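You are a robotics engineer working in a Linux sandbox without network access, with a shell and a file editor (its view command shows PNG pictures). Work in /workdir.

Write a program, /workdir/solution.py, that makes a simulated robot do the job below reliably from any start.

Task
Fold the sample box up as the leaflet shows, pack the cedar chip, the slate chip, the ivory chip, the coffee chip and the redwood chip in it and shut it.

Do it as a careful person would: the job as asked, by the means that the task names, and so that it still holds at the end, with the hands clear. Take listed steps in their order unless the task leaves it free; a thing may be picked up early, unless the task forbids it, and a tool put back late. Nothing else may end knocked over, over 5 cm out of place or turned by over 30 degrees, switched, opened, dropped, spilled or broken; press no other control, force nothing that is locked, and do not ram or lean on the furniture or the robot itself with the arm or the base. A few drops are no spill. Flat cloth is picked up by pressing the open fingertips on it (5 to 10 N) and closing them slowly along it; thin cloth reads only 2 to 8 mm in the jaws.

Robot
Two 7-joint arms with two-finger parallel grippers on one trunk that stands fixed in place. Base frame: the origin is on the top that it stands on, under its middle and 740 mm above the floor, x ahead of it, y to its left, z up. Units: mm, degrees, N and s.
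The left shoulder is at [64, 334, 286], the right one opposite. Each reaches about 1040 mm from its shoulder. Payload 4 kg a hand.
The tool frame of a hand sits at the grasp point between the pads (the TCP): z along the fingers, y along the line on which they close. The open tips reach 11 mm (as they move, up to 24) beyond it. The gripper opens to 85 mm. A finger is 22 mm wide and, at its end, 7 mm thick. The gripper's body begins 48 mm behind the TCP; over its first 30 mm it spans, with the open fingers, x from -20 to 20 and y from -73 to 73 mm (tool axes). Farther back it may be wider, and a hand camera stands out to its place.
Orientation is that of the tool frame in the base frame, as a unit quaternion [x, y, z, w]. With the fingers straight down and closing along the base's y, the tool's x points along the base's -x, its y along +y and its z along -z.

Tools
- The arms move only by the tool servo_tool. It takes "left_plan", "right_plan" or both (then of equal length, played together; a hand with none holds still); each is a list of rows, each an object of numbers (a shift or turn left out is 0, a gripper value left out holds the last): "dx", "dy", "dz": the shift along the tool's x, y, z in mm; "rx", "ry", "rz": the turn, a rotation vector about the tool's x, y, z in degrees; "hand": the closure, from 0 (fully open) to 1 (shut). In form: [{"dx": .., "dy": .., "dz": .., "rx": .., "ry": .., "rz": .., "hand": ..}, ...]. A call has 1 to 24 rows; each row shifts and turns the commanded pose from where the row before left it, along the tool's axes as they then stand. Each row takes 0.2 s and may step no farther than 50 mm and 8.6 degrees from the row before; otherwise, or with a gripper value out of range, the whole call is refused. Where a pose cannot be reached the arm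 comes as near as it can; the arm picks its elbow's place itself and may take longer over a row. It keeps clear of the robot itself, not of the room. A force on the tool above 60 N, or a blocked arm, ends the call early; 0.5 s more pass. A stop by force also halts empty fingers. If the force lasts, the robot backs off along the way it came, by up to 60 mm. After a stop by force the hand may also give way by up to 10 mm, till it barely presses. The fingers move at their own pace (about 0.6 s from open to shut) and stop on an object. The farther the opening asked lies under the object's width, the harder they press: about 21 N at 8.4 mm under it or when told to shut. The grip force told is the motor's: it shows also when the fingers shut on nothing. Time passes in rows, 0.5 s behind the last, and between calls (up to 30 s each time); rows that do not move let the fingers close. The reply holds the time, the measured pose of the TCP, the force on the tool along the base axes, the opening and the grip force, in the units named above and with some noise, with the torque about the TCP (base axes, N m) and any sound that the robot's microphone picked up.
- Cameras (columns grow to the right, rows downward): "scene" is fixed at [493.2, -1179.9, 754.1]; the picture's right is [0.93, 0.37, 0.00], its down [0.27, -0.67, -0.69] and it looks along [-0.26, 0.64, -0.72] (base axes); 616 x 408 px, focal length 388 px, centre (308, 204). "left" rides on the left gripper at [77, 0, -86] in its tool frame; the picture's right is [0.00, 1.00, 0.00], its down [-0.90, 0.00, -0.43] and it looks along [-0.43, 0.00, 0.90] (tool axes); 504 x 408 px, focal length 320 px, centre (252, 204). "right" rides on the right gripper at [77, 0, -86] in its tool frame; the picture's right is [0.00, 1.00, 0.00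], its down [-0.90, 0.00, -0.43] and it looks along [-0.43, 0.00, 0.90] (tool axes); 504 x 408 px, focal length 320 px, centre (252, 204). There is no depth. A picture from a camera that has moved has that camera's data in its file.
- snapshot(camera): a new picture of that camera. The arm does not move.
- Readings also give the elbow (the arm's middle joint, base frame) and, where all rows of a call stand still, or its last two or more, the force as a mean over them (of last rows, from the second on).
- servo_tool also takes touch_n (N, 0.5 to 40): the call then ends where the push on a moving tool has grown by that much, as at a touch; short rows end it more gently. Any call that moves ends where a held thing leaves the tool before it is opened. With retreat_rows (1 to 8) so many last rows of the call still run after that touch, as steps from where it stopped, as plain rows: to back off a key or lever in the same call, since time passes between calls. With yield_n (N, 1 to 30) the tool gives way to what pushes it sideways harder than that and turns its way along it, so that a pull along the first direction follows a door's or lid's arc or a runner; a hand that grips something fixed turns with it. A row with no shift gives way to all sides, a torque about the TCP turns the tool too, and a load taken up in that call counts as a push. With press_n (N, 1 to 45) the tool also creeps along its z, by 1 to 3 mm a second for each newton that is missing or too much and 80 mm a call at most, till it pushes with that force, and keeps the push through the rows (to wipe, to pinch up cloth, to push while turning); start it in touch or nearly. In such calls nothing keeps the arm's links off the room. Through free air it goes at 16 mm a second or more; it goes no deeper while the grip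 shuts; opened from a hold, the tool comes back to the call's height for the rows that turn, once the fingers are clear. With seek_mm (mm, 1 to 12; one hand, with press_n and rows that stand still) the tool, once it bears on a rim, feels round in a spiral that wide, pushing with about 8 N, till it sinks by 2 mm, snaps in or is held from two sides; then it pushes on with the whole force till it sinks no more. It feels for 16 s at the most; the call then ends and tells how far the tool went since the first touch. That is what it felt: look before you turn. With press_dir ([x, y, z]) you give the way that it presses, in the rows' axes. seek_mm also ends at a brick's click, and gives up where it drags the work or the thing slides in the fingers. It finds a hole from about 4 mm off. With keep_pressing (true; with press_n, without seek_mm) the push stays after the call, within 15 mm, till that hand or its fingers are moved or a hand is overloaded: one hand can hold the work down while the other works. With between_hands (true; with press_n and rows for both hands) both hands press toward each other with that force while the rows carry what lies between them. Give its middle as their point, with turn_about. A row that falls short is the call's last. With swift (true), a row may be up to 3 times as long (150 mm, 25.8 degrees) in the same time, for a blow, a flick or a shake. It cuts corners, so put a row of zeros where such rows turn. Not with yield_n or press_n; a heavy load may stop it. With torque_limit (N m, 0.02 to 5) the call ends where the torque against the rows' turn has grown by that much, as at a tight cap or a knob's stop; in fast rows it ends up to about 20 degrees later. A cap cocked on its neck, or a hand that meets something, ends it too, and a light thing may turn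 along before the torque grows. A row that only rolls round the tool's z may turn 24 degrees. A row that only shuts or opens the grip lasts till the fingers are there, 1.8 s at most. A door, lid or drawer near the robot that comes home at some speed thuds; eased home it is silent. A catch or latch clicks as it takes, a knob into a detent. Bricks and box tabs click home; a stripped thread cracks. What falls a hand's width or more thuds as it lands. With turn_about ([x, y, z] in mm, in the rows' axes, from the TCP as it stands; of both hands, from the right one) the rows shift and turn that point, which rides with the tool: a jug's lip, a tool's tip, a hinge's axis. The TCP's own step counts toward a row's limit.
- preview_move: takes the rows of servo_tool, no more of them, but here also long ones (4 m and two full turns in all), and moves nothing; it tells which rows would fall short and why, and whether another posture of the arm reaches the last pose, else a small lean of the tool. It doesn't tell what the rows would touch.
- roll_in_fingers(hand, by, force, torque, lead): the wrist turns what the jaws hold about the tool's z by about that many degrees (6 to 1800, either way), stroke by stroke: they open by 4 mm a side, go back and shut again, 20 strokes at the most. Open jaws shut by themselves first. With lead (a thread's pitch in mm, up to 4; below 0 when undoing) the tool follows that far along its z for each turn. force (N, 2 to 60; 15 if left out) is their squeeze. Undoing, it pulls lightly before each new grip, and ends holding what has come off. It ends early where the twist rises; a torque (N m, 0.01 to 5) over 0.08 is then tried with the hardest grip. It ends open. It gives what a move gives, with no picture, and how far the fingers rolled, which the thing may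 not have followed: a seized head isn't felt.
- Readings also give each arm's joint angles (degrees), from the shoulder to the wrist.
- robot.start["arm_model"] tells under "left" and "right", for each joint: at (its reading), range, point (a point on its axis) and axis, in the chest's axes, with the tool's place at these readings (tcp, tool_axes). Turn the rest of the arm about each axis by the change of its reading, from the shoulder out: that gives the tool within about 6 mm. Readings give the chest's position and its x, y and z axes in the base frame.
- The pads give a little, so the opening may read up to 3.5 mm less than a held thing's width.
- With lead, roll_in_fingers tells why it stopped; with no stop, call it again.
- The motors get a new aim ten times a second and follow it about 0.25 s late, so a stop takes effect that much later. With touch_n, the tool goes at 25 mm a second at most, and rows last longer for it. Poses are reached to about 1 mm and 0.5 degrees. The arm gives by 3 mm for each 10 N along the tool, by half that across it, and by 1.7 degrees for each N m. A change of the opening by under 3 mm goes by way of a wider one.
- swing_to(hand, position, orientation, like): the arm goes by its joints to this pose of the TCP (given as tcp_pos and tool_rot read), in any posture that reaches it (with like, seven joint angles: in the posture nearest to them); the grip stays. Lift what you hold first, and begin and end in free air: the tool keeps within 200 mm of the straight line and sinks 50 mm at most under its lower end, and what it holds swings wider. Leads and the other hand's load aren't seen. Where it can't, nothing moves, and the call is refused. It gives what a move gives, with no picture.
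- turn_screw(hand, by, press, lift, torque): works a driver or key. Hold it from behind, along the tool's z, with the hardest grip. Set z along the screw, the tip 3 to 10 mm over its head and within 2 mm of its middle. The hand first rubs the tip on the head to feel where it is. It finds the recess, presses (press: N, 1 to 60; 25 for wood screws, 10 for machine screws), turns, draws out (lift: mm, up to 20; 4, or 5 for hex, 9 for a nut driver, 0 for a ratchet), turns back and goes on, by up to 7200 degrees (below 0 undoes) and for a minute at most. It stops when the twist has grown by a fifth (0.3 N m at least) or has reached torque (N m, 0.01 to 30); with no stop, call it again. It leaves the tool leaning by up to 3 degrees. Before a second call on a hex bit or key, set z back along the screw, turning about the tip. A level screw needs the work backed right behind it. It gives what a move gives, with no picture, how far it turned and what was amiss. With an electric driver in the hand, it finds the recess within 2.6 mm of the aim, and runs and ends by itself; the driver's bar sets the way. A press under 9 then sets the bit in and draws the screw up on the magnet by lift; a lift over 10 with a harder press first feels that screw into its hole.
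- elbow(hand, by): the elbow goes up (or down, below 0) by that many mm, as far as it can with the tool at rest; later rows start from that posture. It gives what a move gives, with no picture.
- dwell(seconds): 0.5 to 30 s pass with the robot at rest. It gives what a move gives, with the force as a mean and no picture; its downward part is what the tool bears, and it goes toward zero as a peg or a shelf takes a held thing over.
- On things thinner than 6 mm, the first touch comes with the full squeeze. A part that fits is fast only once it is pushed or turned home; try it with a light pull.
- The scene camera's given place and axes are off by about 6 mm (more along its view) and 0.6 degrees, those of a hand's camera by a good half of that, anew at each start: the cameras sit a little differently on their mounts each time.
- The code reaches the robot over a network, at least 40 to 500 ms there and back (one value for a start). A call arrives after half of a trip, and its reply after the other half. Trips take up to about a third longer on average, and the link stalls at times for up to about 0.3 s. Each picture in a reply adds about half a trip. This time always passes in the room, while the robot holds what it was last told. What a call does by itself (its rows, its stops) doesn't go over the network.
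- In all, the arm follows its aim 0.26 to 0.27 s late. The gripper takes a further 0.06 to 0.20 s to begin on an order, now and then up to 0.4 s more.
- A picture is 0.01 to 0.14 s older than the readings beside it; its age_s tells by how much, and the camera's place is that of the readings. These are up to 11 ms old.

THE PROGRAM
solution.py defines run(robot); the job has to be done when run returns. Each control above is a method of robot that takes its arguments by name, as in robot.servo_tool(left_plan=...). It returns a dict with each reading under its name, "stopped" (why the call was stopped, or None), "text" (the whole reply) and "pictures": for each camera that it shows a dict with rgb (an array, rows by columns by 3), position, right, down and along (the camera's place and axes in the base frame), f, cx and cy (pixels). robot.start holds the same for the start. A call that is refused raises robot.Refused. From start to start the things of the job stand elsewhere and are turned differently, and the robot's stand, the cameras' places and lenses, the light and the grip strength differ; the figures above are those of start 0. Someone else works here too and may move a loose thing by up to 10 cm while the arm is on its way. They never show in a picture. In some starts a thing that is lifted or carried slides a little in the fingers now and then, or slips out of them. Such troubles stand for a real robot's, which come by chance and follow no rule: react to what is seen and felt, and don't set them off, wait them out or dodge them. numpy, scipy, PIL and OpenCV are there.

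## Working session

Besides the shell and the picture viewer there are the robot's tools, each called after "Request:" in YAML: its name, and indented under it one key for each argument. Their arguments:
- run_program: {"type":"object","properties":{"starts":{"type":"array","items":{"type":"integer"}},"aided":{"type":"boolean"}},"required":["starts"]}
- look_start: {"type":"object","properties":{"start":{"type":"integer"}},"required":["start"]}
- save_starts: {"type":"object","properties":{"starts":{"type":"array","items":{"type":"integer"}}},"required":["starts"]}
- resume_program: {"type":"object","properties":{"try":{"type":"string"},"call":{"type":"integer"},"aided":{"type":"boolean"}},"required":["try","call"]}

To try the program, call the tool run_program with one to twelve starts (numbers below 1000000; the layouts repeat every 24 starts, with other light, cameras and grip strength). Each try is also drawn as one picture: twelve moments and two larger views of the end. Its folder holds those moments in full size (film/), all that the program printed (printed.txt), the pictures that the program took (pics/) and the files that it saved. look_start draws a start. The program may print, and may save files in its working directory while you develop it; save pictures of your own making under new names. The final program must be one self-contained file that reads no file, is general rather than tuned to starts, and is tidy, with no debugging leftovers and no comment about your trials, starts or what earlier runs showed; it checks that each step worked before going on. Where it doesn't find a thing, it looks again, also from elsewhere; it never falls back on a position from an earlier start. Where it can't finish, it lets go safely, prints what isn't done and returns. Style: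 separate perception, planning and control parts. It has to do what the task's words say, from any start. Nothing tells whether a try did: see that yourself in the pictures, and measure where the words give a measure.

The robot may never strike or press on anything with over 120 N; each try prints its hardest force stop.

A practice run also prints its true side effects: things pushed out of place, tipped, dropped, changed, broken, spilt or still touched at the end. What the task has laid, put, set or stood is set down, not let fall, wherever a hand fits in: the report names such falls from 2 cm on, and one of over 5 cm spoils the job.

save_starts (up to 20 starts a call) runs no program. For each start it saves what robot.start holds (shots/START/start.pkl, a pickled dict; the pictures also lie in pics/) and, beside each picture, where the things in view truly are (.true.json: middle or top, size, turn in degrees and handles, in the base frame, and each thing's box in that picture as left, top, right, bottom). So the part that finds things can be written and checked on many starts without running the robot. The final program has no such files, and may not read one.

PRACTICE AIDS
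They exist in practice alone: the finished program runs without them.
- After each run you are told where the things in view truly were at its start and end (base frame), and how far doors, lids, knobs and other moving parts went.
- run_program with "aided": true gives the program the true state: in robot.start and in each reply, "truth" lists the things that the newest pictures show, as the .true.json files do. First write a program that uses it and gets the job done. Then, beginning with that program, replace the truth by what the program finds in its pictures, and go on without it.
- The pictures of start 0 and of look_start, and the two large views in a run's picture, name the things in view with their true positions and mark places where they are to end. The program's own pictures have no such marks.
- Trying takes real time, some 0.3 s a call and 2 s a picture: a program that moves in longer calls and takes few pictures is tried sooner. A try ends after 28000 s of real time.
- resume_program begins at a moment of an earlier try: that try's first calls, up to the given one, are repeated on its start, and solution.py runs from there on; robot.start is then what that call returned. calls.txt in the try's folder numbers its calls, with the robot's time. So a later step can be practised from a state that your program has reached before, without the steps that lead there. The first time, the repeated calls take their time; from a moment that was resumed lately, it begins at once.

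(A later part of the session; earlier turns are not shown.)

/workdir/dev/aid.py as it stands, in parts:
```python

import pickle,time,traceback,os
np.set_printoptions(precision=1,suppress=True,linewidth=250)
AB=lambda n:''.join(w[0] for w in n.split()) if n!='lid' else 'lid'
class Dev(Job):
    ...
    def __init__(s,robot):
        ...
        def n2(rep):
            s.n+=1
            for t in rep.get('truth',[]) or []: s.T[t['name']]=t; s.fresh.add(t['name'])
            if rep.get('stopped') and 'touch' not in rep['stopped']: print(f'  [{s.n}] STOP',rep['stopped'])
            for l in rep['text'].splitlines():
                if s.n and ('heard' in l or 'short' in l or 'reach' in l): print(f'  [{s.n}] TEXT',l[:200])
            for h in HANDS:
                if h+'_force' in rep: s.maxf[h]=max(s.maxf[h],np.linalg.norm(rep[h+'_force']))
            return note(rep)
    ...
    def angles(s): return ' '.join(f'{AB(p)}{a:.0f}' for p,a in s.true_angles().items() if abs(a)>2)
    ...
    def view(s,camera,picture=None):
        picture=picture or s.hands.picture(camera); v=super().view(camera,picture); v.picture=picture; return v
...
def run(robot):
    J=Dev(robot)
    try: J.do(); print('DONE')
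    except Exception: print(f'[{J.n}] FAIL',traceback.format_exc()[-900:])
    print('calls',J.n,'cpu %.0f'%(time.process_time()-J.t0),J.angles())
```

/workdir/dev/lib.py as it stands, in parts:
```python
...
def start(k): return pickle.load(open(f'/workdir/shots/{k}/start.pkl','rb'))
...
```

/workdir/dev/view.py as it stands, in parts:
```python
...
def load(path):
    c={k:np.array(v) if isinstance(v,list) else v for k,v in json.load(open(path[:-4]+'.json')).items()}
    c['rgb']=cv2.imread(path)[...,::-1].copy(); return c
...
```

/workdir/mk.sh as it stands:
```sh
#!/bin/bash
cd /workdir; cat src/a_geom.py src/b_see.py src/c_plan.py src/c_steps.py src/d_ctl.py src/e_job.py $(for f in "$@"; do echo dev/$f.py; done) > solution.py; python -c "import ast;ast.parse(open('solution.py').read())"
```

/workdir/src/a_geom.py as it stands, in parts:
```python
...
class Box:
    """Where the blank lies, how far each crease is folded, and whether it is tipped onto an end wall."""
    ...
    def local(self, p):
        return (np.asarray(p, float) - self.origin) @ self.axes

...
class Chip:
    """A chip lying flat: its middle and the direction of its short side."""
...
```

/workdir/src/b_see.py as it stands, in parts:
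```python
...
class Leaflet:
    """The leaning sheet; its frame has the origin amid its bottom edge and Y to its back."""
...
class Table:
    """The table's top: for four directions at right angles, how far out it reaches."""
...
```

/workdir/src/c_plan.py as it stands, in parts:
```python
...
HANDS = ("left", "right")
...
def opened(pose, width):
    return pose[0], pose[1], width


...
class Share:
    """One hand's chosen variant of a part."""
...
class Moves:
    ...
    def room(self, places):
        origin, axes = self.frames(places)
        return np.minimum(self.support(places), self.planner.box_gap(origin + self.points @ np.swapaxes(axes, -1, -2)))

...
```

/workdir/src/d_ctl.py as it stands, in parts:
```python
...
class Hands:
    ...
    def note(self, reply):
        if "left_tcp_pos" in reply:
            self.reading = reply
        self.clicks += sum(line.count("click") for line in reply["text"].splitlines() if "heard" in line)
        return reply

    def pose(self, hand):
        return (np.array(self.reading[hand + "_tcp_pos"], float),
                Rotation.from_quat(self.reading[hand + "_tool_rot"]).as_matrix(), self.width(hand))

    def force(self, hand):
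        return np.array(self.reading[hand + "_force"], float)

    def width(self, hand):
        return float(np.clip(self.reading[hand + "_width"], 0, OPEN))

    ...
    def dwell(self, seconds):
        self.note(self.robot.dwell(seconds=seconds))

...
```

Request:
run_program:
  starts: [2,6,14,19]
  aided: true

```text
start 2: the program ran to its end; ended at 525 s after 242 calls; force stops 1, the hardest at 60 N; side effects: none; picture: runs/078_start2/film.png
truly, at the start (base frame, mm): sample box middle [285.0, -547.0, 2.0], turned -179.0 degrees; cedar chip middle [235.0, -258.0, 10.0], turned -21.0 degrees; sample box inside top [285.0, -548.0, 3.0], turned -179.0 degrees; slate chip middle [335.0, -249.0, 10.0], turned -178.0 degrees; ivory chip middle [273.0, -144.0, 10.0], turned 155.0 degrees; coffee chip middle [152.0, -151.0, 10.0], turned -4.0 degrees; redwood chip middle [144.0, -254.0, 10.0], turned -98.0 degrees; sample box left side middle [420.0, -544.0, 2.0], turned to 0.0 degrees (shut 90.0, open 0.0); sample box left back ear middle [422.0, -654.0, 2.0], turned to 0.0 degrees (shut 90.0, open 0.0); sample box left front ear middle [418.0, -431.0, 2.0], turned to -0.0 degrees (shut 90.0, open 0.0); sample box left lid wing middle [415.0, -763.0, 2.0], turned to 0.0 degrees (shut 90.0, open 0.0); sample box back wall middle [287.0, -657.0, 2.0], turned to -0.0 degrees (shut 90.0, open 0.0); sample box front wall middle [282.0, -436.0, 2.0], turned to -0.0 degrees (shut 90.0, open 0.0); sample box lid middle [289.0, -763.0, 2.0], turned to 0.0 degrees (shut 90.0, open 0.0); sample box wall top middle [282.0, -408.0, 2.0], turned to -0.0 degrees (shut 90.0, open 0.0); sample box inner wall middle [281.0, -382.0, 2.0], turned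 to -0.0 degrees (shut 90.0, open 0.0)
truly, at the end (base frame, mm): sample box middle [264.0, -543.0, 2.0], turned -178.0 degrees; cedar chip middle [235.0, -258.0, 10.0], turned -21.0 degrees; sample box inside top [264.0, -545.0, 3.0], turned -178.0 degrees; slate chip middle [335.0, -249.0, 10.0], turned -178.0 degrees; ivory chip middle [273.0, -144.0, 10.0], turned 155.0 degrees; coffee chip middle [152.0, -151.0, 10.0], turned -4.0 degrees; redwood chip middle [144.0, -254.0, 10.0], turned -98.0 degrees; sample box left side middle [375.0, -539.0, 26.0], turned to 90.0 degrees (shut 90.0, open 0.0); sample box back wall middle [268.0, -654.0, 2.0], turned to -0.0 degrees (shut 90.0, open 0.0); sample box front wall middle [259.0, -432.0, 2.0], turned to 0.1 degrees (shut 90.0, open 0.0); sample box right side middle [130.0, -548.0, 10.0], turned to 19.7 degrees (shut 90.0, open 0.0); sample box wall top middle [258.0, -405.0, 2.0], turned to -0.0 degrees (shut 90.0, open 0.0); sample box left back ear middle [392.0, -645.0, 25.0], turned to -28.2 degrees (shut 90.0, open 0.0); sample box left front ear middle [385.0, -429.0, 26.0], turned to -28.2 degrees (shut 90.0, open 0.0); sample box inner wall middle [257.0, -378.0, 2.0], turned to -0.0 degrees (shut 90.0, open 0.0); sample box right back ear middle [134.0, -659.0, 10.0], turned to 0.5 degrees (shut 90.0, open 0.0)
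truly, parts that move: sample box left side turns from 90 (shut) to 0 (open) degrees: 0 at the start, 0 to 153.3 on the way, 90 at the end; sample box left back ear turns from 90 (shut) to 0 (open) degrees: 0 at the start, -54.2 to 0.4 on the way, -28.2 at the end; sample box left front ear turns from 90 (shut) to 0 (open) degrees: -0 at the start, -54.3 to 0.3 on the way, -28.2 at the end; sample box left lid wing turns from 90 (shut) to 0 (open) degrees: 0 at the start, 0 to 0 on the way, 0 at the end; sample box back wall turns from 90 (shut) to 0 (open) degrees: -0 at the start, -0 to 0.2 on the way, -0 at the end; sample box front wall turns from 90 (shut) to 0 (open) degrees: -0 at the start, -0 to 0.5 on the way, 0.1 at the end; sample box lid turns from 90 (shut) to 0 (open) degrees: 0 at the start, -0.2 to 0 on the way, -0 at the end; sample box wall top turns from 90 (shut) to 0 (open) degrees: -0 at the start, -0 to -0 on the way, -0 at the end
 right hand out of reach, approached as far as the arm can: row 1
  [82] box shifted [23.7  7.6] -1
    -> F 2 10 | 
[87] raise_side left side ('r', [0, 10, 1]) ('l', [20, 0, 80, 42, 1])
  [102] STOP stopped in row 3 (left hand): the force on the tool passed its limit at 60 N (the readings are from after the stop); the commanded pose is now the measured one
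Trying the left side again: the move of the right hand ended early: stopped in row 3 (left hand): the force on the tool passed its limit at 60 N (the readings are from after the stop); the commanded pose is now the measured one
  [107] box shifted [-20.3  -5.9] 1
  [110] TEXT right hand out of reach, approached as far as the arm can: row 1
  [112] TEXT right hand out of reach, approached as far as the arm can: row 1
[115] raise_side left side ('r', [-20, 15, -1]) ('l', [20, -20, 80, 42, 1])
  [139] box shifted [-10.4   0.7] 0
    -> F 25 19 | 
Trying the left side again: it stands at 0 degrees
  [147] TEXT right hand out of reach, approached as far as the arm can: row 1
[150] raise_side left side ('r', [40, 10, -1]) ('l', [40, 40, 80, 50, 1])
  [175] box shifted [-12.8   4. ] 1
    -> F 25 22 | ls20
Trying the left side again: it stands at 20 degrees
[184] raise_side left side ('r', [60, 10, 1]) ('l', [20, 60, 80, 58, -1])
    -> F 24 18 | ls91 lfe-28 lbe-28
[197] slide ('r', [0, -12, -1]) [ 249.9 -540.4 -177. ]
  [201] TEXT right hand out of reach, approached as far as the arm can: row 1
  [203] TEXT right hand out of reach, approached as far as the arm can: row 1
    -> F 1 1 | ls90 lfe-28 lbe-28
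[219] raise_side right side ('r', [20, -15, 1]) ('l', [-20, 20, 80, 50, 1])
  [242] box shifted [12.   2.8] -1
    -> F 25 20 | rs20 ls90 lfe-28 lbe-28
[242] FAIL Traceback (most recent call last):
  File "solution.py", line 2021, in crease
    raise Trouble(f"it stands at {self.box.angles[panel]:.0f} degrees")
<run_path>.Trouble: it stands at 20 degrees

During handling of the above exception, another exception occurred:

Traceback (most recent call last):
  File "solution.py", line 2246, in run
    try: J.do(); print('DONE')
         ~~~~^^
  File "solution.py", line 1994, in do
    self.crease(SIDES, raising_side, self.raise_side, 72)
    ~~~~~~~~~~~^^^^^^^^^^^^^^^^^^^^^^^^^^^^^^^^^^^^^^^^^^
  File "solution.py", line 2026, in crease
    raise Trouble(f"the {panel} is not folded: {trouble}")
<run_path>.Trouble: the right side is not folded: it stands at 20 degrees

calls 242 cpu 33 rs20 ls90 lfe-28 lbe-28

start 6: the program ran to its end; ended at 194 s after 93 calls; force stops 0; side effects: none; picture: runs/078_start6/film.png
truly, at the start (base frame, mm): sample box middle [204.0, -469.0, 2.0], turned 179.0 degrees; cedar chip middle [364.0, -170.0, 10.0], turned 81.0 degrees; slate chip middle [360.0, -3.0, 10.0], turned -80.0 degrees; ivory chip middle [244.0, -188.0, 10.0], turned 138.0 degrees; coffee chip middle [167.0, -73.0, 10.0], turned 65.0 degrees; redwood chip middle [103.0, -168.0, 10.0], turned 35.0 degrees; sample box left side middle [340.0, -471.0, 2.0], turned to 0.0 degrees (shut 90.0, open 0.0); sample box left front ear middle [341.0, -358.0, 2.0], turned to -0.0 degrees (shut 90.0, open 0.0); sample box left back ear middle [338.0, -581.0, 2.0], turned to 0.0 degrees (shut 90.0, open 0.0); green t-shirt middle [242.0, 154.0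, 41.0], its own corners (two of the hem, then the upper outer ends) [[378.0, 110.0, 2.0], [242.0, 135.0, 1.0], [328.0, 231.0, 3.0], [312.0, 75.0, 1.0]], the middle of its top edge [102.0, 163.0, 9.0], 13% lying open; sample box front wall middle [206.0, -358.0, 2.0], turned to -0.0 degrees (shut 90.0, open 0.0); sample box left lid wing middle [327.0, -690.0, 2.0], turned to 0.0 degrees (shut 90.0, open 0.0); sample box back wall middle [203.0, -580.0, 2.0], turned to -0.0 degrees (shut 90.0, open 0.0); sample box wall top middle [206.0, -331.0, 2.0], turned to -0.0 degrees (shut 90.0, open 0.0); sample box inner wall middle [206.0, -304.0, 2.0], turned to -0.0 degrees (shut 90.0, open 0.0); sample box lid middle [201.0, -685.0, 2.0], turned to 0.0 degrees (shut 90.0, open 0.0)
truly, at the end (base frame, mm): sample box middle [204.0, -469.0, 2.0], turned 179.0 degrees; cedar chip middle [364.0, -170.0, 10.0], turned 81.0 degrees; sample box inside top [204.0, -471.0, 3.0], turned 179.0 degrees; slate chip middle [360.0, -3.0, 10.0], turned -80.0 degrees; ivory chip middle [244.0, -188.0, 10.0], turned 138.0 degrees; coffee chip middle [167.0, -73.0, 10.0], turned 65.0 degrees; redwood chip middle [103.0, -168.0, 10.0], turned 35.0 degrees; green t-shirt middle [242.0, 154.0, 41.0], its own corners (two of the hem, then the upper outer ends) [[378.0, 110.0, 2.0], [242.0, 135.0, 1.0], [328.0, 231.0, 3.0], [312.0, 75.0, 1.0]], the middle of its top edge [102.0, 163.0, 9.0], 13% lying open
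truly, parts that move: sample box left side turns from 90 (shut) to 0 (open) degrees: 0 at the start, 0 to 0 on the way, 0 at the end; sample box left front ear turns from 90 (shut) to 0 (open) degrees: -0 at the start, -0 to -0 on the way, -0 at the end; sample box left back ear turns from 90 (shut) to 0 (open) degrees: 0 at the start, 0 to 0 on the way, 0 at the end; sample box front wall turns from 90 (shut) to 0 (open) degrees: -0 at the start, -0 to -0 on the way, -0 at the end; sample box left lid wing turns from 90 (shut) to 0 (open) degrees: 0 at the start, 0 to 0 on the way, 0 at the end; sample box back wall turns from 90 (shut) to 0 (open) degrees: -0 at the start, -0 to -0 on the way, -0 at the end; sample box wall top turns from 90 (shut) to 0 (open) degrees: -0 at the start, -0 to -0 on the way, -0 at the end; sample box inner wall turns from 90 (shut) to 0 (open) degrees: -0 at the start, -0 to -0 on the way, -0 at the end
lsewhere: the move of the right hand ended early: out of reach
  [83] TEXT right hand out of reach, approached as far as the arm can: row 1
  [84] TEXT right hand out of reach, approached as far as the arm can: row 1 (row 1: the arm would meet the other arm; short by 26.0 mm and 6.0 degrees)
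Looking from elsewhere: the move of the right hand ended early: out of reach
  [85] TEXT right hand out of reach, approached as far as the arm can: row 1
  [86] TEXT right hand out of reach, approached as far as the arm can: row 1 (row 1: the arm would meet the other arm; short by 27.0 mm and 5.0 degrees)
Looking from elsewhere: the move of the right hand ended early: out of reach
  [87] TEXT right hand out of reach, approached as far as the arm can: row 1
  [88] TEXT right hand out of reach, approached as far as the arm can: row 1 (row 1: the arm would meet the other arm; short by 26.0 mm and 5.0 degrees)
Looking from elsewhere: the move of the right hand ended early: out of reach
  [89] TEXT right hand out of reach, approached as far as the arm can: row 1
  [90] TEXT right hand out of reach, approached as far as the arm can: row 1 (row 1: the arm would meet the other arm; short by 28.0 mm and 5.0 degrees)
Looking from elsewhere: the move of the right hand ended early: out of reach
[91] slide ('r', [330, 15]) [ 203.2 -509.   179.5]
  [92] TEXT right hand out of reach, approached as far as the arm can: row 1
  [93] TEXT right hand out of reach, approached as far as the arm can: row 1 (row 1: the arm would meet the other arm; short by 28.0 mm and 5.0 degrees)
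[93] FAIL .py", line 1665, in go
    return self.move({hand: poses}, step, **options)
           ~~~~~~~~~^^^^^^^^^^^^^^^^^^^^^^^^^^^^^^^^
  File "solution.py", line 1659, in move
    raise Trouble(f"the move of the {' and '.join(paths)} hand ended early: {stopped or 'out of reach'}")
<run_path>.Trouble: the move of the right hand ended early: out of reach

During handling of the above exception, another exception occurred:

Traceback (most recent call last):
  File "solution.py", line 2246, in run
    try: J.do(); print('DONE')
         ~~~~^^
  File "solution.py", line 1994, in do
    self.crease(SIDES, raising_side, self.raise_side, 72)
    ~~~~~~~~~~~^^^^^^^^^^^^^^^^^^^^^^^^^^^^^^^^^^^^^^^^^^
  File "solution.py", line 2026, in crease
    raise Trouble(f"the {panel} is not folded: {trouble}")
<run_path>.Trouble: the left side is not folded: the move of the right hand ended early: out of reach

calls 93 cpu 25

start 14: the program ran to its end; ended at 801 s after 315 calls; force stops 0; side effects: none; picture: runs/078_start14/film.png
truly, at the start (base frame, mm): sample box middle [506.0, -317.0, 2.0], turned -127.0 degrees; cedar chip middle [345.0, -90.0, 10.0], turned -42.0 degrees; sample box inside top [507.0, -318.0, 3.0], turned -127.0 degrees; slate chip middle [134.0, -145.0, 10.0], turned 45.0 degrees; ivory chip middle [385.0, 70.0, 10.0], turned 132.0 degrees; coffee chip middle [491.0, -56.0, 10.0], turned 165.0 degrees; redwood chip middle [259.0, -35.0, 10.0], turned 159.0 degrees; sample box left front ear middle [496.0, -141.0, 2.0], turned to 0.0 degrees (shut 90.0, open 0.0); sample box right back ear middle [514.0, -491.0, 2.0], turned to 0.0 degrees (shut 90.0, open 0.0); sample box right side middle [425.0, -425.0, 2.0], turned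 to -0.0 degrees (shut 90.0, open 0.0); sample box back wall middle [595.0, -383.0, 2.0], turned to -0.0 degrees (shut 90.0, open 0.0); leaflet middle [281.0, -500.0, 133.0], turned 149.0 degrees; sample box left side middle [587.0, -208.0, 2.0], turned to -0.0 degrees (shut 90.0, open 0.0); sample box right lid wing middle [607.0, -548.0, 2.0], turned to 0.0 degrees (shut 90.0, open 0.0); sample box lid middle [679.0, -446.0, 2.0], turned to 0.0 degrees (shut 90.0, open 0.0); sample box right front ear middle [335.0, -358.0, 2.0], turned to 0.0 degrees (shut 90.0, open 0.0)
truly, at the end (base frame, mm): sample box middle [555.0, -281.0, 2.0], turned -87.0 degrees; cedar chip middle [345.0, -90.0, 10.0], turned -42.0 degrees; sample box inside top [557.0, -281.0, 3.0], turned -87.0 degrees; slate chip middle [134.0, -145.0, 10.0], turned 45.0 degrees; ivory chip middle [385.0, 70.0, 10.0], turned 132.0 degrees; coffee chip middle [491.0, -56.0, 10.0], turned 165.0 degrees; redwood chip middle [259.0, -35.0, 10.0], turned 159.0 degrees; sample box inner wall middle [422.0, -288.0, 49.0], turned to 28.1 degrees (shut 90.0, open 0.0); sample box right side middle [561.0, -393.0, 26.0], turned to 88.1 degrees (shut 90.0, open 0.0); sample box wall top middle [423.0, -288.0, 22.0], turned to 41.9 degrees (shut 90.0, open 0.0); sample box left front ear middle [464.0, -200.0, 28.0], turned to 81.9 degrees (shut 90.0, open 0.0); sample box front wall middle [446.0, -287.0, 10.0], turned to 21.5 degrees (shut 90.0, open 0.0); sample box right front ear middle [474.0, -368.0, 26.0], turned to 84.4 degrees (shut 90.0, open 0.0); sample box right back ear middle [671.0, -395.0, 25.0], turned to -16.2 degrees (shut 90.0, open 0.0); sample box left side middle [549.0, -167.0, 26.0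], turned to 84.0 degrees (shut 90.0, open 0.0); leaflet middle [281.0, -500.0, 133.0], turned 149.0 degrees
truly, parts that move: sample box left front ear turns from 90 (shut) to 0 (open) degrees: 0 at the start, -14.1 to 140.6 on the way, 81.9 at the end; sample box right back ear turns from 90 (shut) to 0 (open) degrees: 0 at the start, -35.6 to 0.4 on the way, -16.2 at the end; sample box right side turns from 90 (shut) to 0 (open) degrees: -0 at the start, -0 to 148.5 on the way, 88.1 at the end; sample box back wall turns from 90 (shut) to 0 (open) degrees: -0 at the start, -2.4 to 1.1 on the way, 0 at the end; sample box left side turns from 90 (shut) to 0 (open) degrees: -0 at the start, -0 to 141.3 on the way, 84 at the end; sample box right lid wing turns from 90 (shut) to 0 (open) degrees: 0 at the start, 0 to 0.6 on the way, 0.5 at the end; sample box lid turns from 90 (shut) to 0 (open) degrees: 0 at the start, -0.3 to 0.1 on the way, -0.1 at the end; sample box right front ear turns from 90 (shut) to 0 (open) degrees: 0 at the start, -35.7 to 144.6 on the way, 84.4 at the end
left hand out of reach, approached as far as the arm can: row 1
    -> F 4 1 | fw17 rs81 rfe84 rbe-16 ls84 lfe81
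Trying the front wall again: it stands at 17 degrees
[181] tilt front wall ('l', [-1, -10, 1])
  [184] TEXT left hand out of reach, approached as far as the arm can: row 1
  [186] TEXT left hand out of reach, approached as far as the arm can: row 1
  [189] TEXT left hand out of reach, approached as far as the arm can: row 1
  [191] TEXT left hand out of reach, approached as far as the arm can: row 1
  [196] TEXT left hand out of reach, approached as far as the arm can: row 1
    -> F 4 2 | fw32 rs81 rfe83 rbe-16 ls84 lfe82
[203] square left side ('r', [0, 0, 1])
    -> F 1 1 | fw32 rs81 rfe83 rbe-16 ls84 lfe82
[208] square right side ('r', [0, 0, 1])
    -> F 1 2 | fw31 rs88 rfe85 rbe-16 ls84 lfe82
  [213] TEXT left hand out of reach, approached as far as the arm can: row 1
[216] roll inner wall ('l', [-25, 10, -1, 12]) ('r', [-25, 68, 220, 24, 1])
    -> F 8 25 | fw50 wt54 iw36 rs88 rfe86 rbe-16 ls84 lfe82
Trying the inner wall again: it stands at 36 degrees
[242] roll inner wall ('r', [0, 0, -1, 0]) ('l', [0, 68, 0, 50, 1])
    -> F 25 3 | fw22 wt53 iw35 rs88 rfe84 rbe-16 ls84 lfe82
Trying the inner wall again: it stands at 35 degrees
[270] roll inner wall ('r', [-25, 0, 1, 0]) ('l', [-25, 35, 340, 42, 1])
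    -> F 25 2 | fw22 wt42 iw29 rs88 rfe84 rbe-16 ls84 lfe82
Trying the inner wall again: it stands at 29 degrees
[297] roll inner wall ('l', [25, 20, 1, 25]) ('r', [25, 68, 220, 12, 1])
  [302] TEXT left hand out of reach, approached as far as the arm can: row 1
    -> F 2 25 | fw22 wt42 iw28 rs88 rfe84 rbe-16 ls84 lfe82
[315] FAIL Traceback (most recent call last):
  File "solution.py", line 2021, in crease
    raise Trouble(f"it stands at {self.box.angles[panel]:.0f} degrees")
<run_path>.Trouble: it stands at 28 degrees

During handling of the above exception, another exception occurred:

Traceback (most recent call last):
  File "solution.py", line 2246, in run
    try: J.do(); print('DONE')
         ~~~~^^
  File "solution.py", line 1998, in do
    self.crease(("inner wall",), lambda shape, _: rolling(shape), self.roll, 60)
    ~~~~~~~~~~~^^^^^^^^^^^^^^^^^^^^^^^^^^^^^^^^^^^^^^^^^^^^^^^^^^^^^^^^^^^^^^^^^
  File "solution.py", line 2026, in crease
    raise Trouble(f"the {panel} is not folded: {trouble}")
<run_path>.Trouble: the inner wall is not folded: it stands at 28 degrees

calls 315 cpu 39 fw22 wt42 iw28 rs88 rfe84 rbe-16 ls84 lfe82

start 19: the program ran to its end; ended at 897 s after 374 calls; force stops 0; side effects: none; picture: runs/078_start19/film.png
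truly, at the start (base frame, mm): sample box middle [254.0, -521.0, 2.0], turned -175.0 degrees; cedar chip middle [336.0, -250.0, 10.0], turned 133.0 degrees; sample box inside top [254.0, -523.0, 3.0], turned -175.0 degrees; slate chip middle [414.0, -157.0, 10.0], turned 1.0 degrees; ivory chip middle [133.0, -109.0, 10.0], turned -110.0 degrees; coffee chip middle [274.0, -149.0, 10.0], turned -157.0 degrees; redwood chip middle [122.0, -242.0, 10.0], turned 107.0 degrees; sample box left side middle [389.0, -510.0, 2.0], turned to 0.0 degrees (shut 90.0, open 0.0); sample box left back ear middle [398.0, -620.0, 2.0], turned to 0.0 degrees (shut 90.0, open 0.0); sample box left front ear middle [380.0, -398.0, 2.0], turned to -0.0 degrees (shut 90.0, open 0.0); sample box left lid wing middle [397.0, -729.0, 2.0], turned to 0.0 degrees (shut 90.0, open 0.0); green t-shirt middle [242.0, 54.0, 41.0], its own corners (two of the hem, then the upper outer ends) [[378.0, 10.0, 2.0], [242.0, 35.0, 1.0], [328.0, 131.0, 3.0], [312.0, -25.0, 1.0]], the middle of its top edge [102.0, 63.0, 9.0], 13% lying open; sample box back wall middle [263.0, -631.0, 2.0], turned to -0.0 degrees (shut 90.0, open 0.0); sample box front wall middle [245.0, -411.0, 2.0], turned to -0.0 degrees (shut 90.0, open 0.0); sample box lid middle [272.0, -737.0, 2.0], turned to 0.0 degrees (shut 90.0, open 0.0); sample box wall top middle [243.0, -383.0, 2.0], turned to -0.0 degrees (shut 90.0, open 0.0)
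truly, at the end (base frame, mm): sample box middle [329.0, -556.0, 2.0], turned -55.0 degrees; cedar chip middle [295.0, -270.0, 10.0], turned 133.0 degrees; sample box inside top [331.0, -555.0, 3.0], turned -55.0 degrees; slate chip middle [414.0, -157.0, 10.0], turned 1.0 degrees; ivory chip middle [133.0, -109.0, 10.0], turned -110.0 degrees; coffee chip middle [274.0, -149.0, 10.0], turned -157.0 degrees; redwood chip middle [122.0, -242.0, 10.0], turned 107.0 degrees; sample box left back ear middle [347.0, -394.0, 25.0], turned to -19.8 degrees (shut 90.0, open 0.0); sample box left side middle [264.0, -464.0, 26.0], turned to 87.5 degrees (shut 90.0, open 0.0); sample box back wall middle [419.0, -492.0, 2.0], turned to 0.1 degrees (shut 90.0, open 0.0); sample box left front ear middle [211.0, -538.0, 27.0], turned to 85.5 degrees (shut 90.0, open 0.0); sample box left lid wing middle [435.0, -326.0, 2.0], turned to 0.2 degrees (shut 90.0, open 0.0); sample box lid middle [505.0, -431.0, 2.0], turned to -0.2 degrees (shut 90.0, open 0.0); sample box front wall middle [240.0, -620.0, 8.0], turned to 16.7 degrees (shut 90.0, open 0.0); sample box inner wall middle [219.0, -634.0, 45.0], turned to 32.2 degrees (shut 90.0, open 0.0); sample box right side middle [394.0, -647.0, 26.0], turned to 88.9 degrees (shut 90.0, open 0.0)
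truly, parts that move: sample box left side turns from 90 (shut) to 0 (open) degrees: 0 at the start, 0 to 149.6 on the way, 87.5 at the end; sample box left back ear turns from 90 (shut) to 0 (open) degrees: 0 at the start, -40.7 to 0.9 on the way, -19.8 at the end; sample box left front ear turns from 90 (shut) to 0 (open) degrees: -0 at the start, -40.8 to 144.5 on the way, 85.5 at the end; sample box left lid wing turns from 90 (shut) to 0 (open) degrees: 0 at the start, 0 to 0.2 on the way, 0.2 at the end; sample box back wall turns from 90 (shut) to 0 (open) degrees: -0 at the start, -2.5 to 0.7 on the way, 0.1 at the end; sample box front wall turns from 90 (shut) to 0 (open) degrees: -0 at the start, -0 to 89.5 on the way, 16.7 at the end; sample box lid turns from 90 (shut) to 0 (open) degrees: 0 at the start, -0.5 to 0 on the way, -0.2 at the end; sample box wall top turns from 90 (shut) to 0 (open) degrees: -0 at the start, -0 to 97.8 on the way, 43.5 at the end
9.7  -73.9]
    -> F 1 3 | rs89 rfe88 rbe-20 ls83 lfe85 lbe-20
  [241] TEXT right hand out of reach, approached as far as the arm can: row 1
  [243] TEXT right hand out of reach, approached as far as the arm can: row 1
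[246] tilt front wall ('r', [1, -10, -1])
  [249] TEXT right hand out of reach, approached as far as the arm can: row 1
  [252] TEXT right hand out of reach, approached as far as the arm can: row 1
  [254] TEXT right hand out of reach, approached as far as the arm can: row 1
    -> F 2 4 | fw33 rs89 rfe88 rbe-19 ls83 lfe84 lbe-20
[262] square right side ('r', [0, 0, -1])
    -> F 1 1 | fw33 rs89 rfe88 rbe-19 ls83 lfe84 lbe-20
[267] square left side ('r', [0, -24, -1])
    -> F 2 1 | fw33 rs89 rfe88 rbe-19 ls89 lfe86 lbe-20
[269] slide ('r', [0, 0, -1]) [ 326. -543.  -54.]
    -> F 1 1 | fw33 rs89 rfe88 rbe-19 ls89 lfe85 lbe-20
[282] roll inner wall ('r', [0, -10, 1, -12]) ('l', [0, 68, 320, 42, 1])
    -> F 24 11 | fw50 wt53 iw38 rs89 rfe88 rbe-19 ls89 lfe86 lbe-20
Trying the inner wall again: it stands at 38 degrees
[307] roll inner wall ('r', [-25, -10, 1, -25]) ('l', [-25, 68, 0, 33, -1])
    -> F 25 3 | fw22 wt53 iw38 rs89 rfe88 rbe-19 ls89 lfe86 lbe-20
Trying the inner wall again: it stands at 38 degrees
[331] roll inner wall ('r', [50, -20, 1, 0]) ('l', [50, 68, 320, 58, -1])
    -> F 25 3 | fw17 wt53 iw38 rs89 rfe88 rbe-19 ls89 lfe85 lbe-20
Trying the inner wall again: it stands at 38 degrees
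  [349] TEXT left hand out of reach, approached as far as the arm can: row 1
[358] roll inner wall ('r', [-75, -10, 1, -12]) ('l', [-75, 68, 0, 24, 1])
    -> F 24 3 | fw17 wt44 iw32 rs89 rfe88 rbe-19 ls88 lfe86 lbe-20
[374] FAIL Traceback (most recent call last):
  File "solution.py", line 2021, in crease
    raise Trouble(f"it stands at {self.box.angles[panel]:.0f} degrees")
<run_path>.Trouble: it stands at 32 degrees

During handling of the above exception, another exception occurred:

Traceback (most recent call last):
  File "solution.py", line 2246, in run
    try: J.do(); print('DONE')
         ~~~~^^
  File "solution.py", line 1998, in do
    self.crease(("inner wall",), lambda shape, _: rolling(shape), self.roll, 60)
    ~~~~~~~~~~~^^^^^^^^^^^^^^^^^^^^^^^^^^^^^^^^^^^^^^^^^^^^^^^^^^^^^^^^^^^^^^^^^
  File "solution.py", line 2026, in crease
    raise Trouble(f"the {panel} is not folded: {trouble}")
<run_path>.Trouble: the inner wall is not folded: it stands at 32 degrees

calls 374 cpu 55 fw17 wt44 iw32 rs89 rfe88 rbe-19 ls88 lfe86 lbe-20
```

```bash
cd /workdir && head -c 2500 runs/078_start6/printed.txt | cut -c1-200; echo ======; sed -n 1,40p runs/078_start6/calls.txt | awk '{printf "%s:%s ",$1,substr($4,1,3)}'; echo; grep -v "out of reach, approached as far as the arm can: row 1$" runs/078_start19/printed.txt | head -42 | cut -c1-160;  grep -v "out of reach, approached as far as the arm can: row 1$" runs/078_start14/printed.txt | head -22 | cut -c1-160
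```

```text
  [1] TEXT right hand out of reach, approached as far as the arm can: row 1
  [24] TEXT right hand out of reach, approached as far as the arm can: row 1
  [29] TEXT right hand out of reach, approached as far as the arm can: row 1
  [35] TEXT right hand out of reach, approached as far as the arm can: row 17 (row 17: the arm would meet the other arm; short by 10.0 mm and 6.0 degrees)
Looking from elsewhere: the move of the right hand ended early: out of reach
  [36] TEXT right hand out of reach, approached as far as the arm can: row 1
  [38] TEXT right hand out of reach, approached as far as the arm can: row 1
  [41] TEXT right hand out of reach, approached as far as the arm can: row 3 (row 3: the arm would meet the other arm; short by 18.0 mm and 4.0 degrees)
Looking from elsewhere: the move of the right hand ended early: out of reach
  [42] TEXT right hand out of reach, approached as far as the arm can: row 1
  [43] TEXT right hand out of reach, approached as far as the arm can: row 1 (row 1: the arm would meet the other arm; short by 26.0 mm and 3.0 degrees)
Looking from elsewhere: the move of the right hand ended early: out of reach
  [44] TEXT right hand out of reach, approached as far as the arm can: row 1
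  [45] TEXT right hand out of reach, approached as far as the arm can: row 1 (row 1: the arm would meet the other arm; short by 27.0 mm and 2.0 degrees)
Looking from elsewhere: the move of the right hand ended early: out of reach
Looking from elsewhere: the right hand cannot get out of the way
Looking from elsewhere: the right hand cannot get out of the way
Looking from elsewhere: the right hand cannot get out of the way
survey 12 [-0.7  0.1] 0.3 1.0 [445.2 415.6 280.4 826.4] [1, 1, 0, 1, 1]
[46] slide ('r', [330, 15]) [ 263.3 -528.9  179.3]
  [47] TEXT right hand out of reach, approached as far as the arm can: row 1
  [48] TEXT right hand out of reach, approached as far as the arm can: row 1 (row 1: the arm would meet the other arm; short by 29.0 mm and 5.0 degrees)
Trying the left side again: the move of the right hand ended early: out of reach
  [49] TEXT right hand out of reach, approached as far as the arm can: row 1
  [50] TEXT right hand out of reach, approached as far as the arm can: row 1 (row 1: the arm would meet the other arm; short by 26.0 mm and 5.0 degrees)
Looking from elsewhere: the move of the right hand ended early: out of reach
  [51] TEXT right hand out of reach, approached as far as the arm can: row 1
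  [52] TEXT right hand out 
======
1:elb 2:ser 3:ser 4:ser 5:sna 6:ser 7:sna 8:ser 9:sna 10:ser 11:ser 12:sna 13:ser 14:sna 15:ser 16:ser 17:sna 18:ser 19:ser 20:sna 21:ser 22:ser 23:ser 24:elb 25:ser 26:sna 27:ser 28:ser 29:elb 30:ser 31:sna 32:ser 33:ser 34:sna 35:ser 36:elb 37:ser 38:elb 39:ser 40:sna 
survey 15 [-0.5 -0.7] -0.3 0.0 [454.  375.  229.7 923.9] [0, 1, 0, 1, 0]
[80] raise_side right side ('r', [40, -10, 1]) ('l', [0, 40, 80, 42, 1])
    -> F 25 20 | rs20
Trying the right side again: it stands at 20 degrees
[112] raise_side left side ('r', [0, 10, 1]) ('l', [20, 0, 80, 42, 1])
  [136] box shifted [-14.2  -2.8] 1
    -> F 26 22 | rs19 ls20
Trying the left side again: it stands at 20 degrees
[145] raise_side left side ('r', [0, 15, -1]) ('l', [40, 0, 60, 50, 1])
    -> F 26 17 | rs19 ls89 lfe-20 lbe-20
[159] slide ('r', [0, -12, 1]) [ 326.9 -535.6 -114.5]
    -> F 1 2 | rs19 ls89 lfe-20 lbe-20
[174] raise_side right side ('r', [0, -5, -1]) ('l', [-40, 0, 20, 42, -1])
    -> F 25 17 | rs89 rfe-20 rbe-20 ls89 lfe-20 lbe-20
[187] slide ('r', [0, -12, 1]) [ 328.  -458.6 -114.6]
    -> F 1 1 | rs89 rfe-20 rbe-20 ls88 lfe-20 lbe-20
[200] turn_ear left front ear ('l', [0, 10, 315]) ('r', [70, 0, 260, 12, 1])
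    -> F 1 19 | rs89 rfe-20 rbe-20 ls83 lfe86 lbe-20
[218] turn_ear right front ear ('r', [0, 20, 135]) ('l', [-70, -40, 20, 12, 1])
    -> F 19 2 | rs80 rfe88 rbe-20 ls83 lfe85 lbe-20
[229] slide ('r', [0, -12, 1]) [ 326.1 -619.7  -73.9]
    -> F 1 3 | rs89 rfe88 rbe-20 ls83 lfe85 lbe-20
[246] tilt front wall ('r', [1, -10, -1])
    -> F 2 4 | fw33 rs89 rfe88 rbe-19 ls83 lfe84 lbe-20
[262] square right side ('r', [0, 0, -1])
    -> F 1 1 | fw33 rs89 rfe88 rbe-19 ls83 lfe84 lbe-20
[267] square left side ('r', [0, -24, -1])
    -> F 2 1 | fw33 rs89 rfe88 rbe-19 ls89 lfe86 lbe-20
[269] slide ('r', [0, 0, -1]) [ 326. -543.  -54.]
    -> F 1 1 | fw33 rs89 rfe88 rbe-19 ls89 lfe85 lbe-20
[282] roll inner wall ('r', [0, -10, 1, -12]) ('l', [0, 68, 320, 42, 1])
    -> F 24 11 | fw50 wt53 iw38 rs89 rfe88 rbe-19 ls89 lfe86 lbe-20
Trying the inner wall again: it stands at 38 degrees
[307] roll inner wall ('r', [-25, -10, 1, -25]) ('l', [-25, 68, 0, 33, -1])
    -> F 25 3 | fw22 wt53 iw38 rs89 rfe88 rbe-19 ls89 lfe86 lbe-20
Trying the inner wall again: it stands at 38 degrees
[331] roll inner wall ('r', [50, -20, 1, 0]) ('l', [50, 68, 320, 58, -1])
    -> F 25 3 | fw17 wt53 iw38 rs89 rfe88 rbe-19 ls89 lfe85 lbe-20
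Trying the inner wall again: it stands at 38 degrees
[358] roll inner wall ('r', [-75, -10, 1, -12]) ('l', [-75, 68, 0, 24, 1])
    -> F 24 3 | fw17 wt44 iw32 rs89 rfe88 rbe-19 ls88 lfe86 lbe-20
[374] FAIL Traceback (most recent call last):
  [1] TEXT left hand out of reach, approached as far as the arm can: row 13 (row 13: the arm would meet the other arm; short by 22.0 mm and 4.0 degrees)
Looking from elsewhere: the move of the left hand ended early: out of reach
  [2] TEXT left hand out of reach, approached as far as the arm can: row 1 (row 1: the arm would meet the other arm; short by 24.0 mm and 3.0 degrees)
Looking from elsewhere: the move of the left hand ended early: out of reach
  [28] STOP stopped in row 6 (right hand): the arm was blocked (forearm on something outside); the commanded pose is now the measured one
Looking from elsewhere: the move of the right hand ended early: stopped in row 6 (right hand): the arm was blocked (forearm on something outside); the commanded
  [30] STOP stopped in row 2 (right hand): the arm was blocked (forearm on something outside); the commanded pose is now the measured one
Looking from elsewhere: the move of the right hand ended early: stopped in row 2 (right hand): the arm was blocked (forearm on something outside); the commanded
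survey 14 [-0.2  0.9] 0.4 45.0 [401.7 306.9 279.8 972.8] [1, 1, 0, 1, 1]
[63] raise_side left side ('l', [-20, -10, 1]) ('r', [0, -20, 200, 33, 1])
    -> F 19 26 | ls84
[85] slide ('r', [0, 0, 1]) [ 543.  -281.1  -85.9]
    -> F 1 1 | ls84
[99] raise_side right side ('r', [0, 0, -1]) ('l', [0, 0, 0, 33, 1])
    -> F 27 20 | rs88 rfe-17 rbe-17 ls84
[124] turn_ear left front ear ('l', [90, 0, 0]) ('r', [70, 40, 260, 0, 1])
    -> F 1 20 | rs88 rfe-17 rbe-17 ls79 lfe82
[141] turn_ear right front ear ('r', [0, 10, 180]) ('l', [-70, 0, 60, 12, 1])
    -> F 20 1 | rs81 rfe84 rbe-17 ls79 lfe82
[156] tilt front wall ('l', [-1, 0, 1])
    -> F 4 1 | fw17 rs81 rfe84 rbe-16 ls84 lfe81
Trying the front wall again: it stands at 17 degrees
```

```bash
cd /workdir && grep -n "def " dev/g0.py | sed -n 1,60p | awk -F'def ' '{printf "%s%s ",$1,substr($2,1,index($2,"(")-1)}'; echo; cat runs/050_start2/printed.txt | tail -22 | cut -c1-260; tail -25 runs/050_start2/solution.py | cut -c1-220
```

```text
1:family 3:hold_cands 15:pair 39:park 47:take_hold 50:stylus 54:moment 58:reporter 60:    rep 64:bite 81:first_stroke 88:drag 98:carry 103:            pose 111:side 132:ear_path 135:    pose 140:ear 152:roll_path 158:front_plan 169:front_start 185:front 193:    far 202:tilt 207:            pose 219:front_plan 231:front 237:    far 238:    up 242:    on 248:front 252:    rep 255:    far 256:    up 260:    on 267:dwell 268:crimp_path 270:    pose 282:crimp_best 290:crimp 293:    rep 298:pack 300:    pose 306:shut_path 308:    pose 310:    up 311:    on 313:shut_plan 317:pack 319:    pose 334:shut_path 336:    pose 338:    up 339:    on 341:shut 351:crimp_path 353:    pose 368:crimp 371:    rep 377:setup 
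free box [ 278. -592.    2.] -72.0 0 {'fw': 89, 'wt': 84, 'iw': 95, 'rs': 90, 'rbe': -29, 'ls': 90, 'lfe': 90, 'lbe': -18} | r tip [  1.9 -81.8 115.7] w 0.1 F [-0.3 -0.7  0.6]
[] 35.6
time_s: 390.4
left_tcp_pos: [334.1, 658.7, 301.7]
left_tool_rot: [0.906, 0.422, 0.0, -0.001]
left_force: [1.3, 0.1, -0.7]
left_moment: [0.0, -0.01, -0.01]
left_width: 0.0
left_gripper_force: 35.3
left_joint angles: [-19.8, 19.6, 42.9, 88.2, -13.5, 77.5, 13.9]
left_elbow: [194.7, 387.7, 679.8]
right_tcp_pos: [200.7, -619.1, 139.9]
right_tool_rot: [0.808, -0.589, 0.001, -0.001]
right_force: [-0.8, 0.1, 0.6]
right_moment: [0.0, -0.01, 0.0]
right_width: 0.1
right_gripper_force: 35.6
right_joint angles: [-67.1, 16.5, -3.3, 123.4, 1.4, 40.1, -9.3]
right_elbow: [102.8, -439.6, 690.6]
right joints allow a turn about the tool's z of: [250.0, -270.0]
chest position: [0.1, -0.0, 285.9]
chest axes: [[1.0, 0.0, 0.0], [0.0, 1.0, 0.0], [0.0, 0.0, 1.0]]
    t0=D.box.angles[name]
    pose=stylus(D.box,name,along,pitch,flip)
    def far(t): return stylus(D.box,name,along,np.interp(t,[t0,80],[p0,pitch]),flip)
    def up(t,back=0): return far(t)(L*cosd(t)+5+back,L*sind(t)-np.interp(t,[t0,65,90],[28,14,9]))
    a=up(t0,12); D.travel(h,lifted(a,80)); H.move(h,[a],step=20)
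    H.move(h,[up(t) for t in (t0,t0+8,t0+16,t0+24,65,75,85,92)],step=8); rep(92)
    pose=stylus(D.box,name,along,pitch,flip)
    def on(t,r): return pose(-3.5+r*cosd(t)+1.5*sind(t),49.5+r*sind(t)-1.5*cosd(t))
    over=[on(t,np.interp(t,[90,140,176],[43,38,38])) for t in (105,120,135,150,165,178)]
    _,spread,down,shut=roll_path(pose)
    for tag,part in zip(('over1','over2','over','spread','down1','down','shut1','shut'),(over[:2],over[2:4],over[4:],spread,down[:2],down[2:],shut[:3],shut[3:])):
        H.move(h,part,step=10); rep(tag)
        if H.force(h)[2]>22: break
    H.move(h,[pose(-10.5-15,12,30)]*3*(tag=='shut')+[pose(-25.5,100,30)]); rep('free'); D.release(g)
def dwell(D,t): D.H.note(D.robot.dwell(seconds=t))
def run(robot):
    D=Dev(robot); H=D.H; D.leaf=([-96,-612,133],87); D.look('scene','right','left'); h='right'
    def rep(tag): print(H.reading['text'][:160].replace('\n',' / ')); D.look('scene',h); D.say(tag,h); print(D.sounds, H.reading[h+'_gripper_force']); D.sounds=[]
    pose=stylus(D.box,'front wall',0,0,1)
    park(D,'left',pose(-25,80,30)[:2])
    D.travel(h,pose(-25.5,90,30)[:2],30); H.move(h,[pose(-25.5,9,30)],step=15); rep('down')
    H.move(h,[pose(-10.5-w/2,9,w) for w in (20,12,0,0,0,0,0)]); rep('shut'); dwell(D,3); rep('held')
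    H.move(h,[pose(-25.5,9,30)]*3+[pose(-25.5,70,30)]); rep('open')
    H.move(h,[pose(-10.5,70,0)]*3+[pose(-10.5,55,0)]); H.press(h,-UP,15,rows=12); rep('press'); D.release(h); rep('free')
    print(H.reading['text'])
```

```bash
cd /workdir && sed -n 54,57p dev/g0.py | cut -c1-200; sed -n 152,157p dev/g0.py | cut -c1-220; tail -12 runs/049_start2/printed.txt | cut -c1-200; python - <<'E'
import glob,cv2,numpy as np
exec(open('/workdir/dev/lib.py').read())
fs=sorted(glob.glob('runs/078_start19/loc0[23]*.pkl')); print([f[-8:-4] for f in fs])
E
sed -n 283,302p runs/078_start19/calls.txt | awk '{printf "%s:%s:%s ",$1,$2,substr($4,1,3)}'
```

```text
def moment(D,h,name):
    at,e,n=D.box.crease(name); p,R=D.H.pose(h); t=p+R[:,2]*tip_reach(0)-at; F=D.H.force(h)
    return round(((F@e)*(t@n)-(F@n)*(t@e-7))/1000,2)

def roll_path(pose):
    over=[pose(-3.5+38*cosd(t)+1.5*sind(t),49.5+38*sind(t)-1.5*cosd(t)) for t in (90,110,130,150,165,176)]
    spread=[pose(-43,53,w) for w in (8,16,24,32,40,48)]
    down=[pose(-43,45,48),pose(-43,37,43),pose(-43,28,39),pose(-41,20,36),pose(-38,14,33)]
    shut=[pose(-5-w,12,w) for w in (27,21,15,9)]+[pose(-10.5,12,0)]*4
    return over,spread,down,shut
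      M 0.03 holder [-2.9  3.5 22.4] [2.8 4.1 0.1] []
down1 box [ 283. -598.    1.] -72.0 0 {'fw': 85, 'wt': 92, 'iw': 21, 'rs': 90, 'rfe': 88, 'rbe': -29, 'ls': 90, 'lfe': 89, 'lbe': -18} | r tip [-50.2 -71.4  40.8] w 43.3 F [-0.1  1.4  6.3]
      M 0.09 holder [-2.2  4.5 22. ] [2.9 4.  0.1] []
down box [ 283. -598.    2.] -72.0 0 {'fw': 90, 'wt': 98, 'iw': 46, 'rs': 90, 'rfe': 88, 'rbe': -29, 'ls': 90, 'lfe': 89, 'lbe': -18} | r tip [-49.7 -71.6  16.5] w 33.1 F [0.6 2.2 4.5]
      M 0.07 holder [-2.9  3.9 23.6] [3.  4.  0.1] []
shut1 box [ 283. -598.    1.] -72.0 0 {'fw': 89, 'wt': 89, 'iw': 73, 'rs': 90, 'rfe': 88, 'rbe': -29, 'ls': 90, 'lfe': 89, 'lbe': -18} | r tip [-49.6 -78.3  15. ] w 21.6 F [-1.3  7.8  9.7]
      M 0.04 holder [-2.4  4.5 22.6] [ 3.2  3.6 -0.2] []
shut box [ 282. -598.    1.] -72.0 0 {'fw': 89, 'wt': 75, 'iw': 95, 'rs': 90, 'rfe': 88, 'rbe': -29, 'ls': 90, 'lfe': 89, 'lbe': -18} | r tip [-49.5 -80.9  15.7] w 15.7 F [-1.3  2.8 10.9]
      M 0.1 holder [-2.6  3.1 22.4] [ 3.2  2.8 -0.1] []
free box [ 282. -598.    2.] -72.0 0 {'fw': 90, 'wt': 78, 'iw': 100, 'rs': 90, 'rfe': 88, 'rbe': -29, 'ls': 90, 'lfe': 89, 'lbe': -18} | r tip [-51.3 -82.7  99. ] w 30.5 F [-0.3 -0.   0. ]
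      M 0.0 holder [-4.4  3.1 24.6] [ 3.3  3.  -0.1] []
FRONT box [ 278. -593.    2.] -72.0 0 {'fw': 90, 'wt': 79, 'iw': 100, 'rs': 90, 'rfe': 88, 'rbe': -29, 'ls': 90, 'lfe': 89, 'lbe': -18}
['0200', '0204', '0214', '0218', '0222', '0229', '0234', '0239', '0246', '0259', '0262', '0267', '0272', '0277', '0282', '0286', '0298', '0302', '0307', '0311', '0323', '0327', '0331', '0335', '0347', '0353', '0358', '0362', '0374']
283:703.9:ser 284:706.3:ser 285:706.6:sna 286:707.0:sna 287:712.8:ser 288:717.6:ser 289:719.0:ser 290:720.4:ser 291:721.8:ser 292:723.2:ser 293:724.2:ser 294:728.0:ser 295:730.0:ser 296:734.5:ser 297:734.7:sna 298:735.1:sna 299:738.7:ser 300:740.3:ser 301:740.5:sna 302:740.9:sna 
```

```bash
cd /workdir && python - <<'E'
p='dev/aid.py'; s=open(p).read()
s=s.replace("import pickle,time,traceback,os\n","""import pickle,time,traceback,os,sys,glob,builtins
LOG=open('log.txt','w'); say=builtins.print
def print(*a,**k): say(*a,file=LOG,flush=True)
""")
s=s.replace("""                if s.n and ('heard' in l or 'short' in l or 'reach' in l): print(f'  [{s.n}] TEXT',l[:200])""","""                if s.n and ('heard' in l or 'short' in l or 'reach' in l) and not l.endswith('can: row 1'): print(f'  [{s.n}] TEXT',l[-120:],*([] if 'heard' in l else [rep[h+'_joint angles'] for h in HANDS]))""")
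s=s.replace("print(f'  [{s.n}] STOP',rep['stopped'])","print(f'  [{s.n}] STOP',rep['stopped'][:110],[rep[h+'_joint angles'] for h in HANDS])")
s=s.replace("def run(robot):","""class Shim:
    def __init__(s,robot,start): s.r=robot; s.start=start
    def __getattr__(s,k): return getattr(s.r,k)
def resume(robot,name,n,state=None):
    d='/workdir/runs/'+name; k=int(name.split('start')[1])%24; st=pickle.load(open(f'/workdir/shots/{k}/start.pkl','rb'))
    J=Dev(Shim(robot,st)); J.hands.note(robot.start); J.n=n; J.hands.aim={h:J.hands.pose(h) for h in HANDS}
    R=pickle.load(open(d+'/room.pkl','rb')); pickle.dump(R,open('room.pkl','wb')); r=J.planner.room; r.field,r.flat_field=R['room'][:2]; r.table=Table(*R['room'][2:]); J.table_colours=R['colours']; J.leaflet=Leaflet(R['leaflet'][0][:2],R['leaflet'][1])
    m=state or max(x for x in (int(f.split('state')[-1][:-4]) for f in glob.glob(d+'/state*.pkl')) if x<=n); S=pickle.load(open(f'{d}/state{m}.pkl','rb'))
    J.box=Box(*S['box']); J.planner.chips=[Chip(*c) for c in S['chips']]; J.mounts.update(S['mounts']); J.T=S['T']|J.T if False else dict(S['T'])
    for k_,v in S['extra'].items(): setattr(J,k_,v)
    if m==n: J.hands.aim={h:opened(J.hands.pose(h),S['aim'][h][2]) for h in HANDS}
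    return J
def share(J,step,i,hand,variant):
    part=step.parts[i]; sh=Share(hand,part,0); sh.variant=np.array(variant,float); return sh
def guarded(J,f):
    try: f(); say('DONE')
    except Exception: print(f'[{J.n}] FAIL',traceback.format_exc()[-700:]); say('FAIL',traceback.format_exc().splitlines()[-1][:200])
    say('calls',J.n,'cpu %.0f'%(time.process_time()-J.t0),J.angles())
def run(robot):""")
s=s[:s.index("    J=Dev(robot)\n    try")]+"    J=Dev(robot); guarded(J,J.do)\n"
open(p,'w').write(s)
E
cat > dev/t1.py <<'E'
def run(robot):
    J=resume(robot,'078_start19',293); H=J.hands
    for i in range(4):
        w=H.width('right'); J.view('right'); say(w,H.reading['right_gripper_force'],H.force('right'),J.box.local(H.pose('right')[0]),J.angles(),J.T['sample box']['centre'],J.box.origin); H.dwell(1)
E
./mk.sh aid t1
```

```text
(no output)
```

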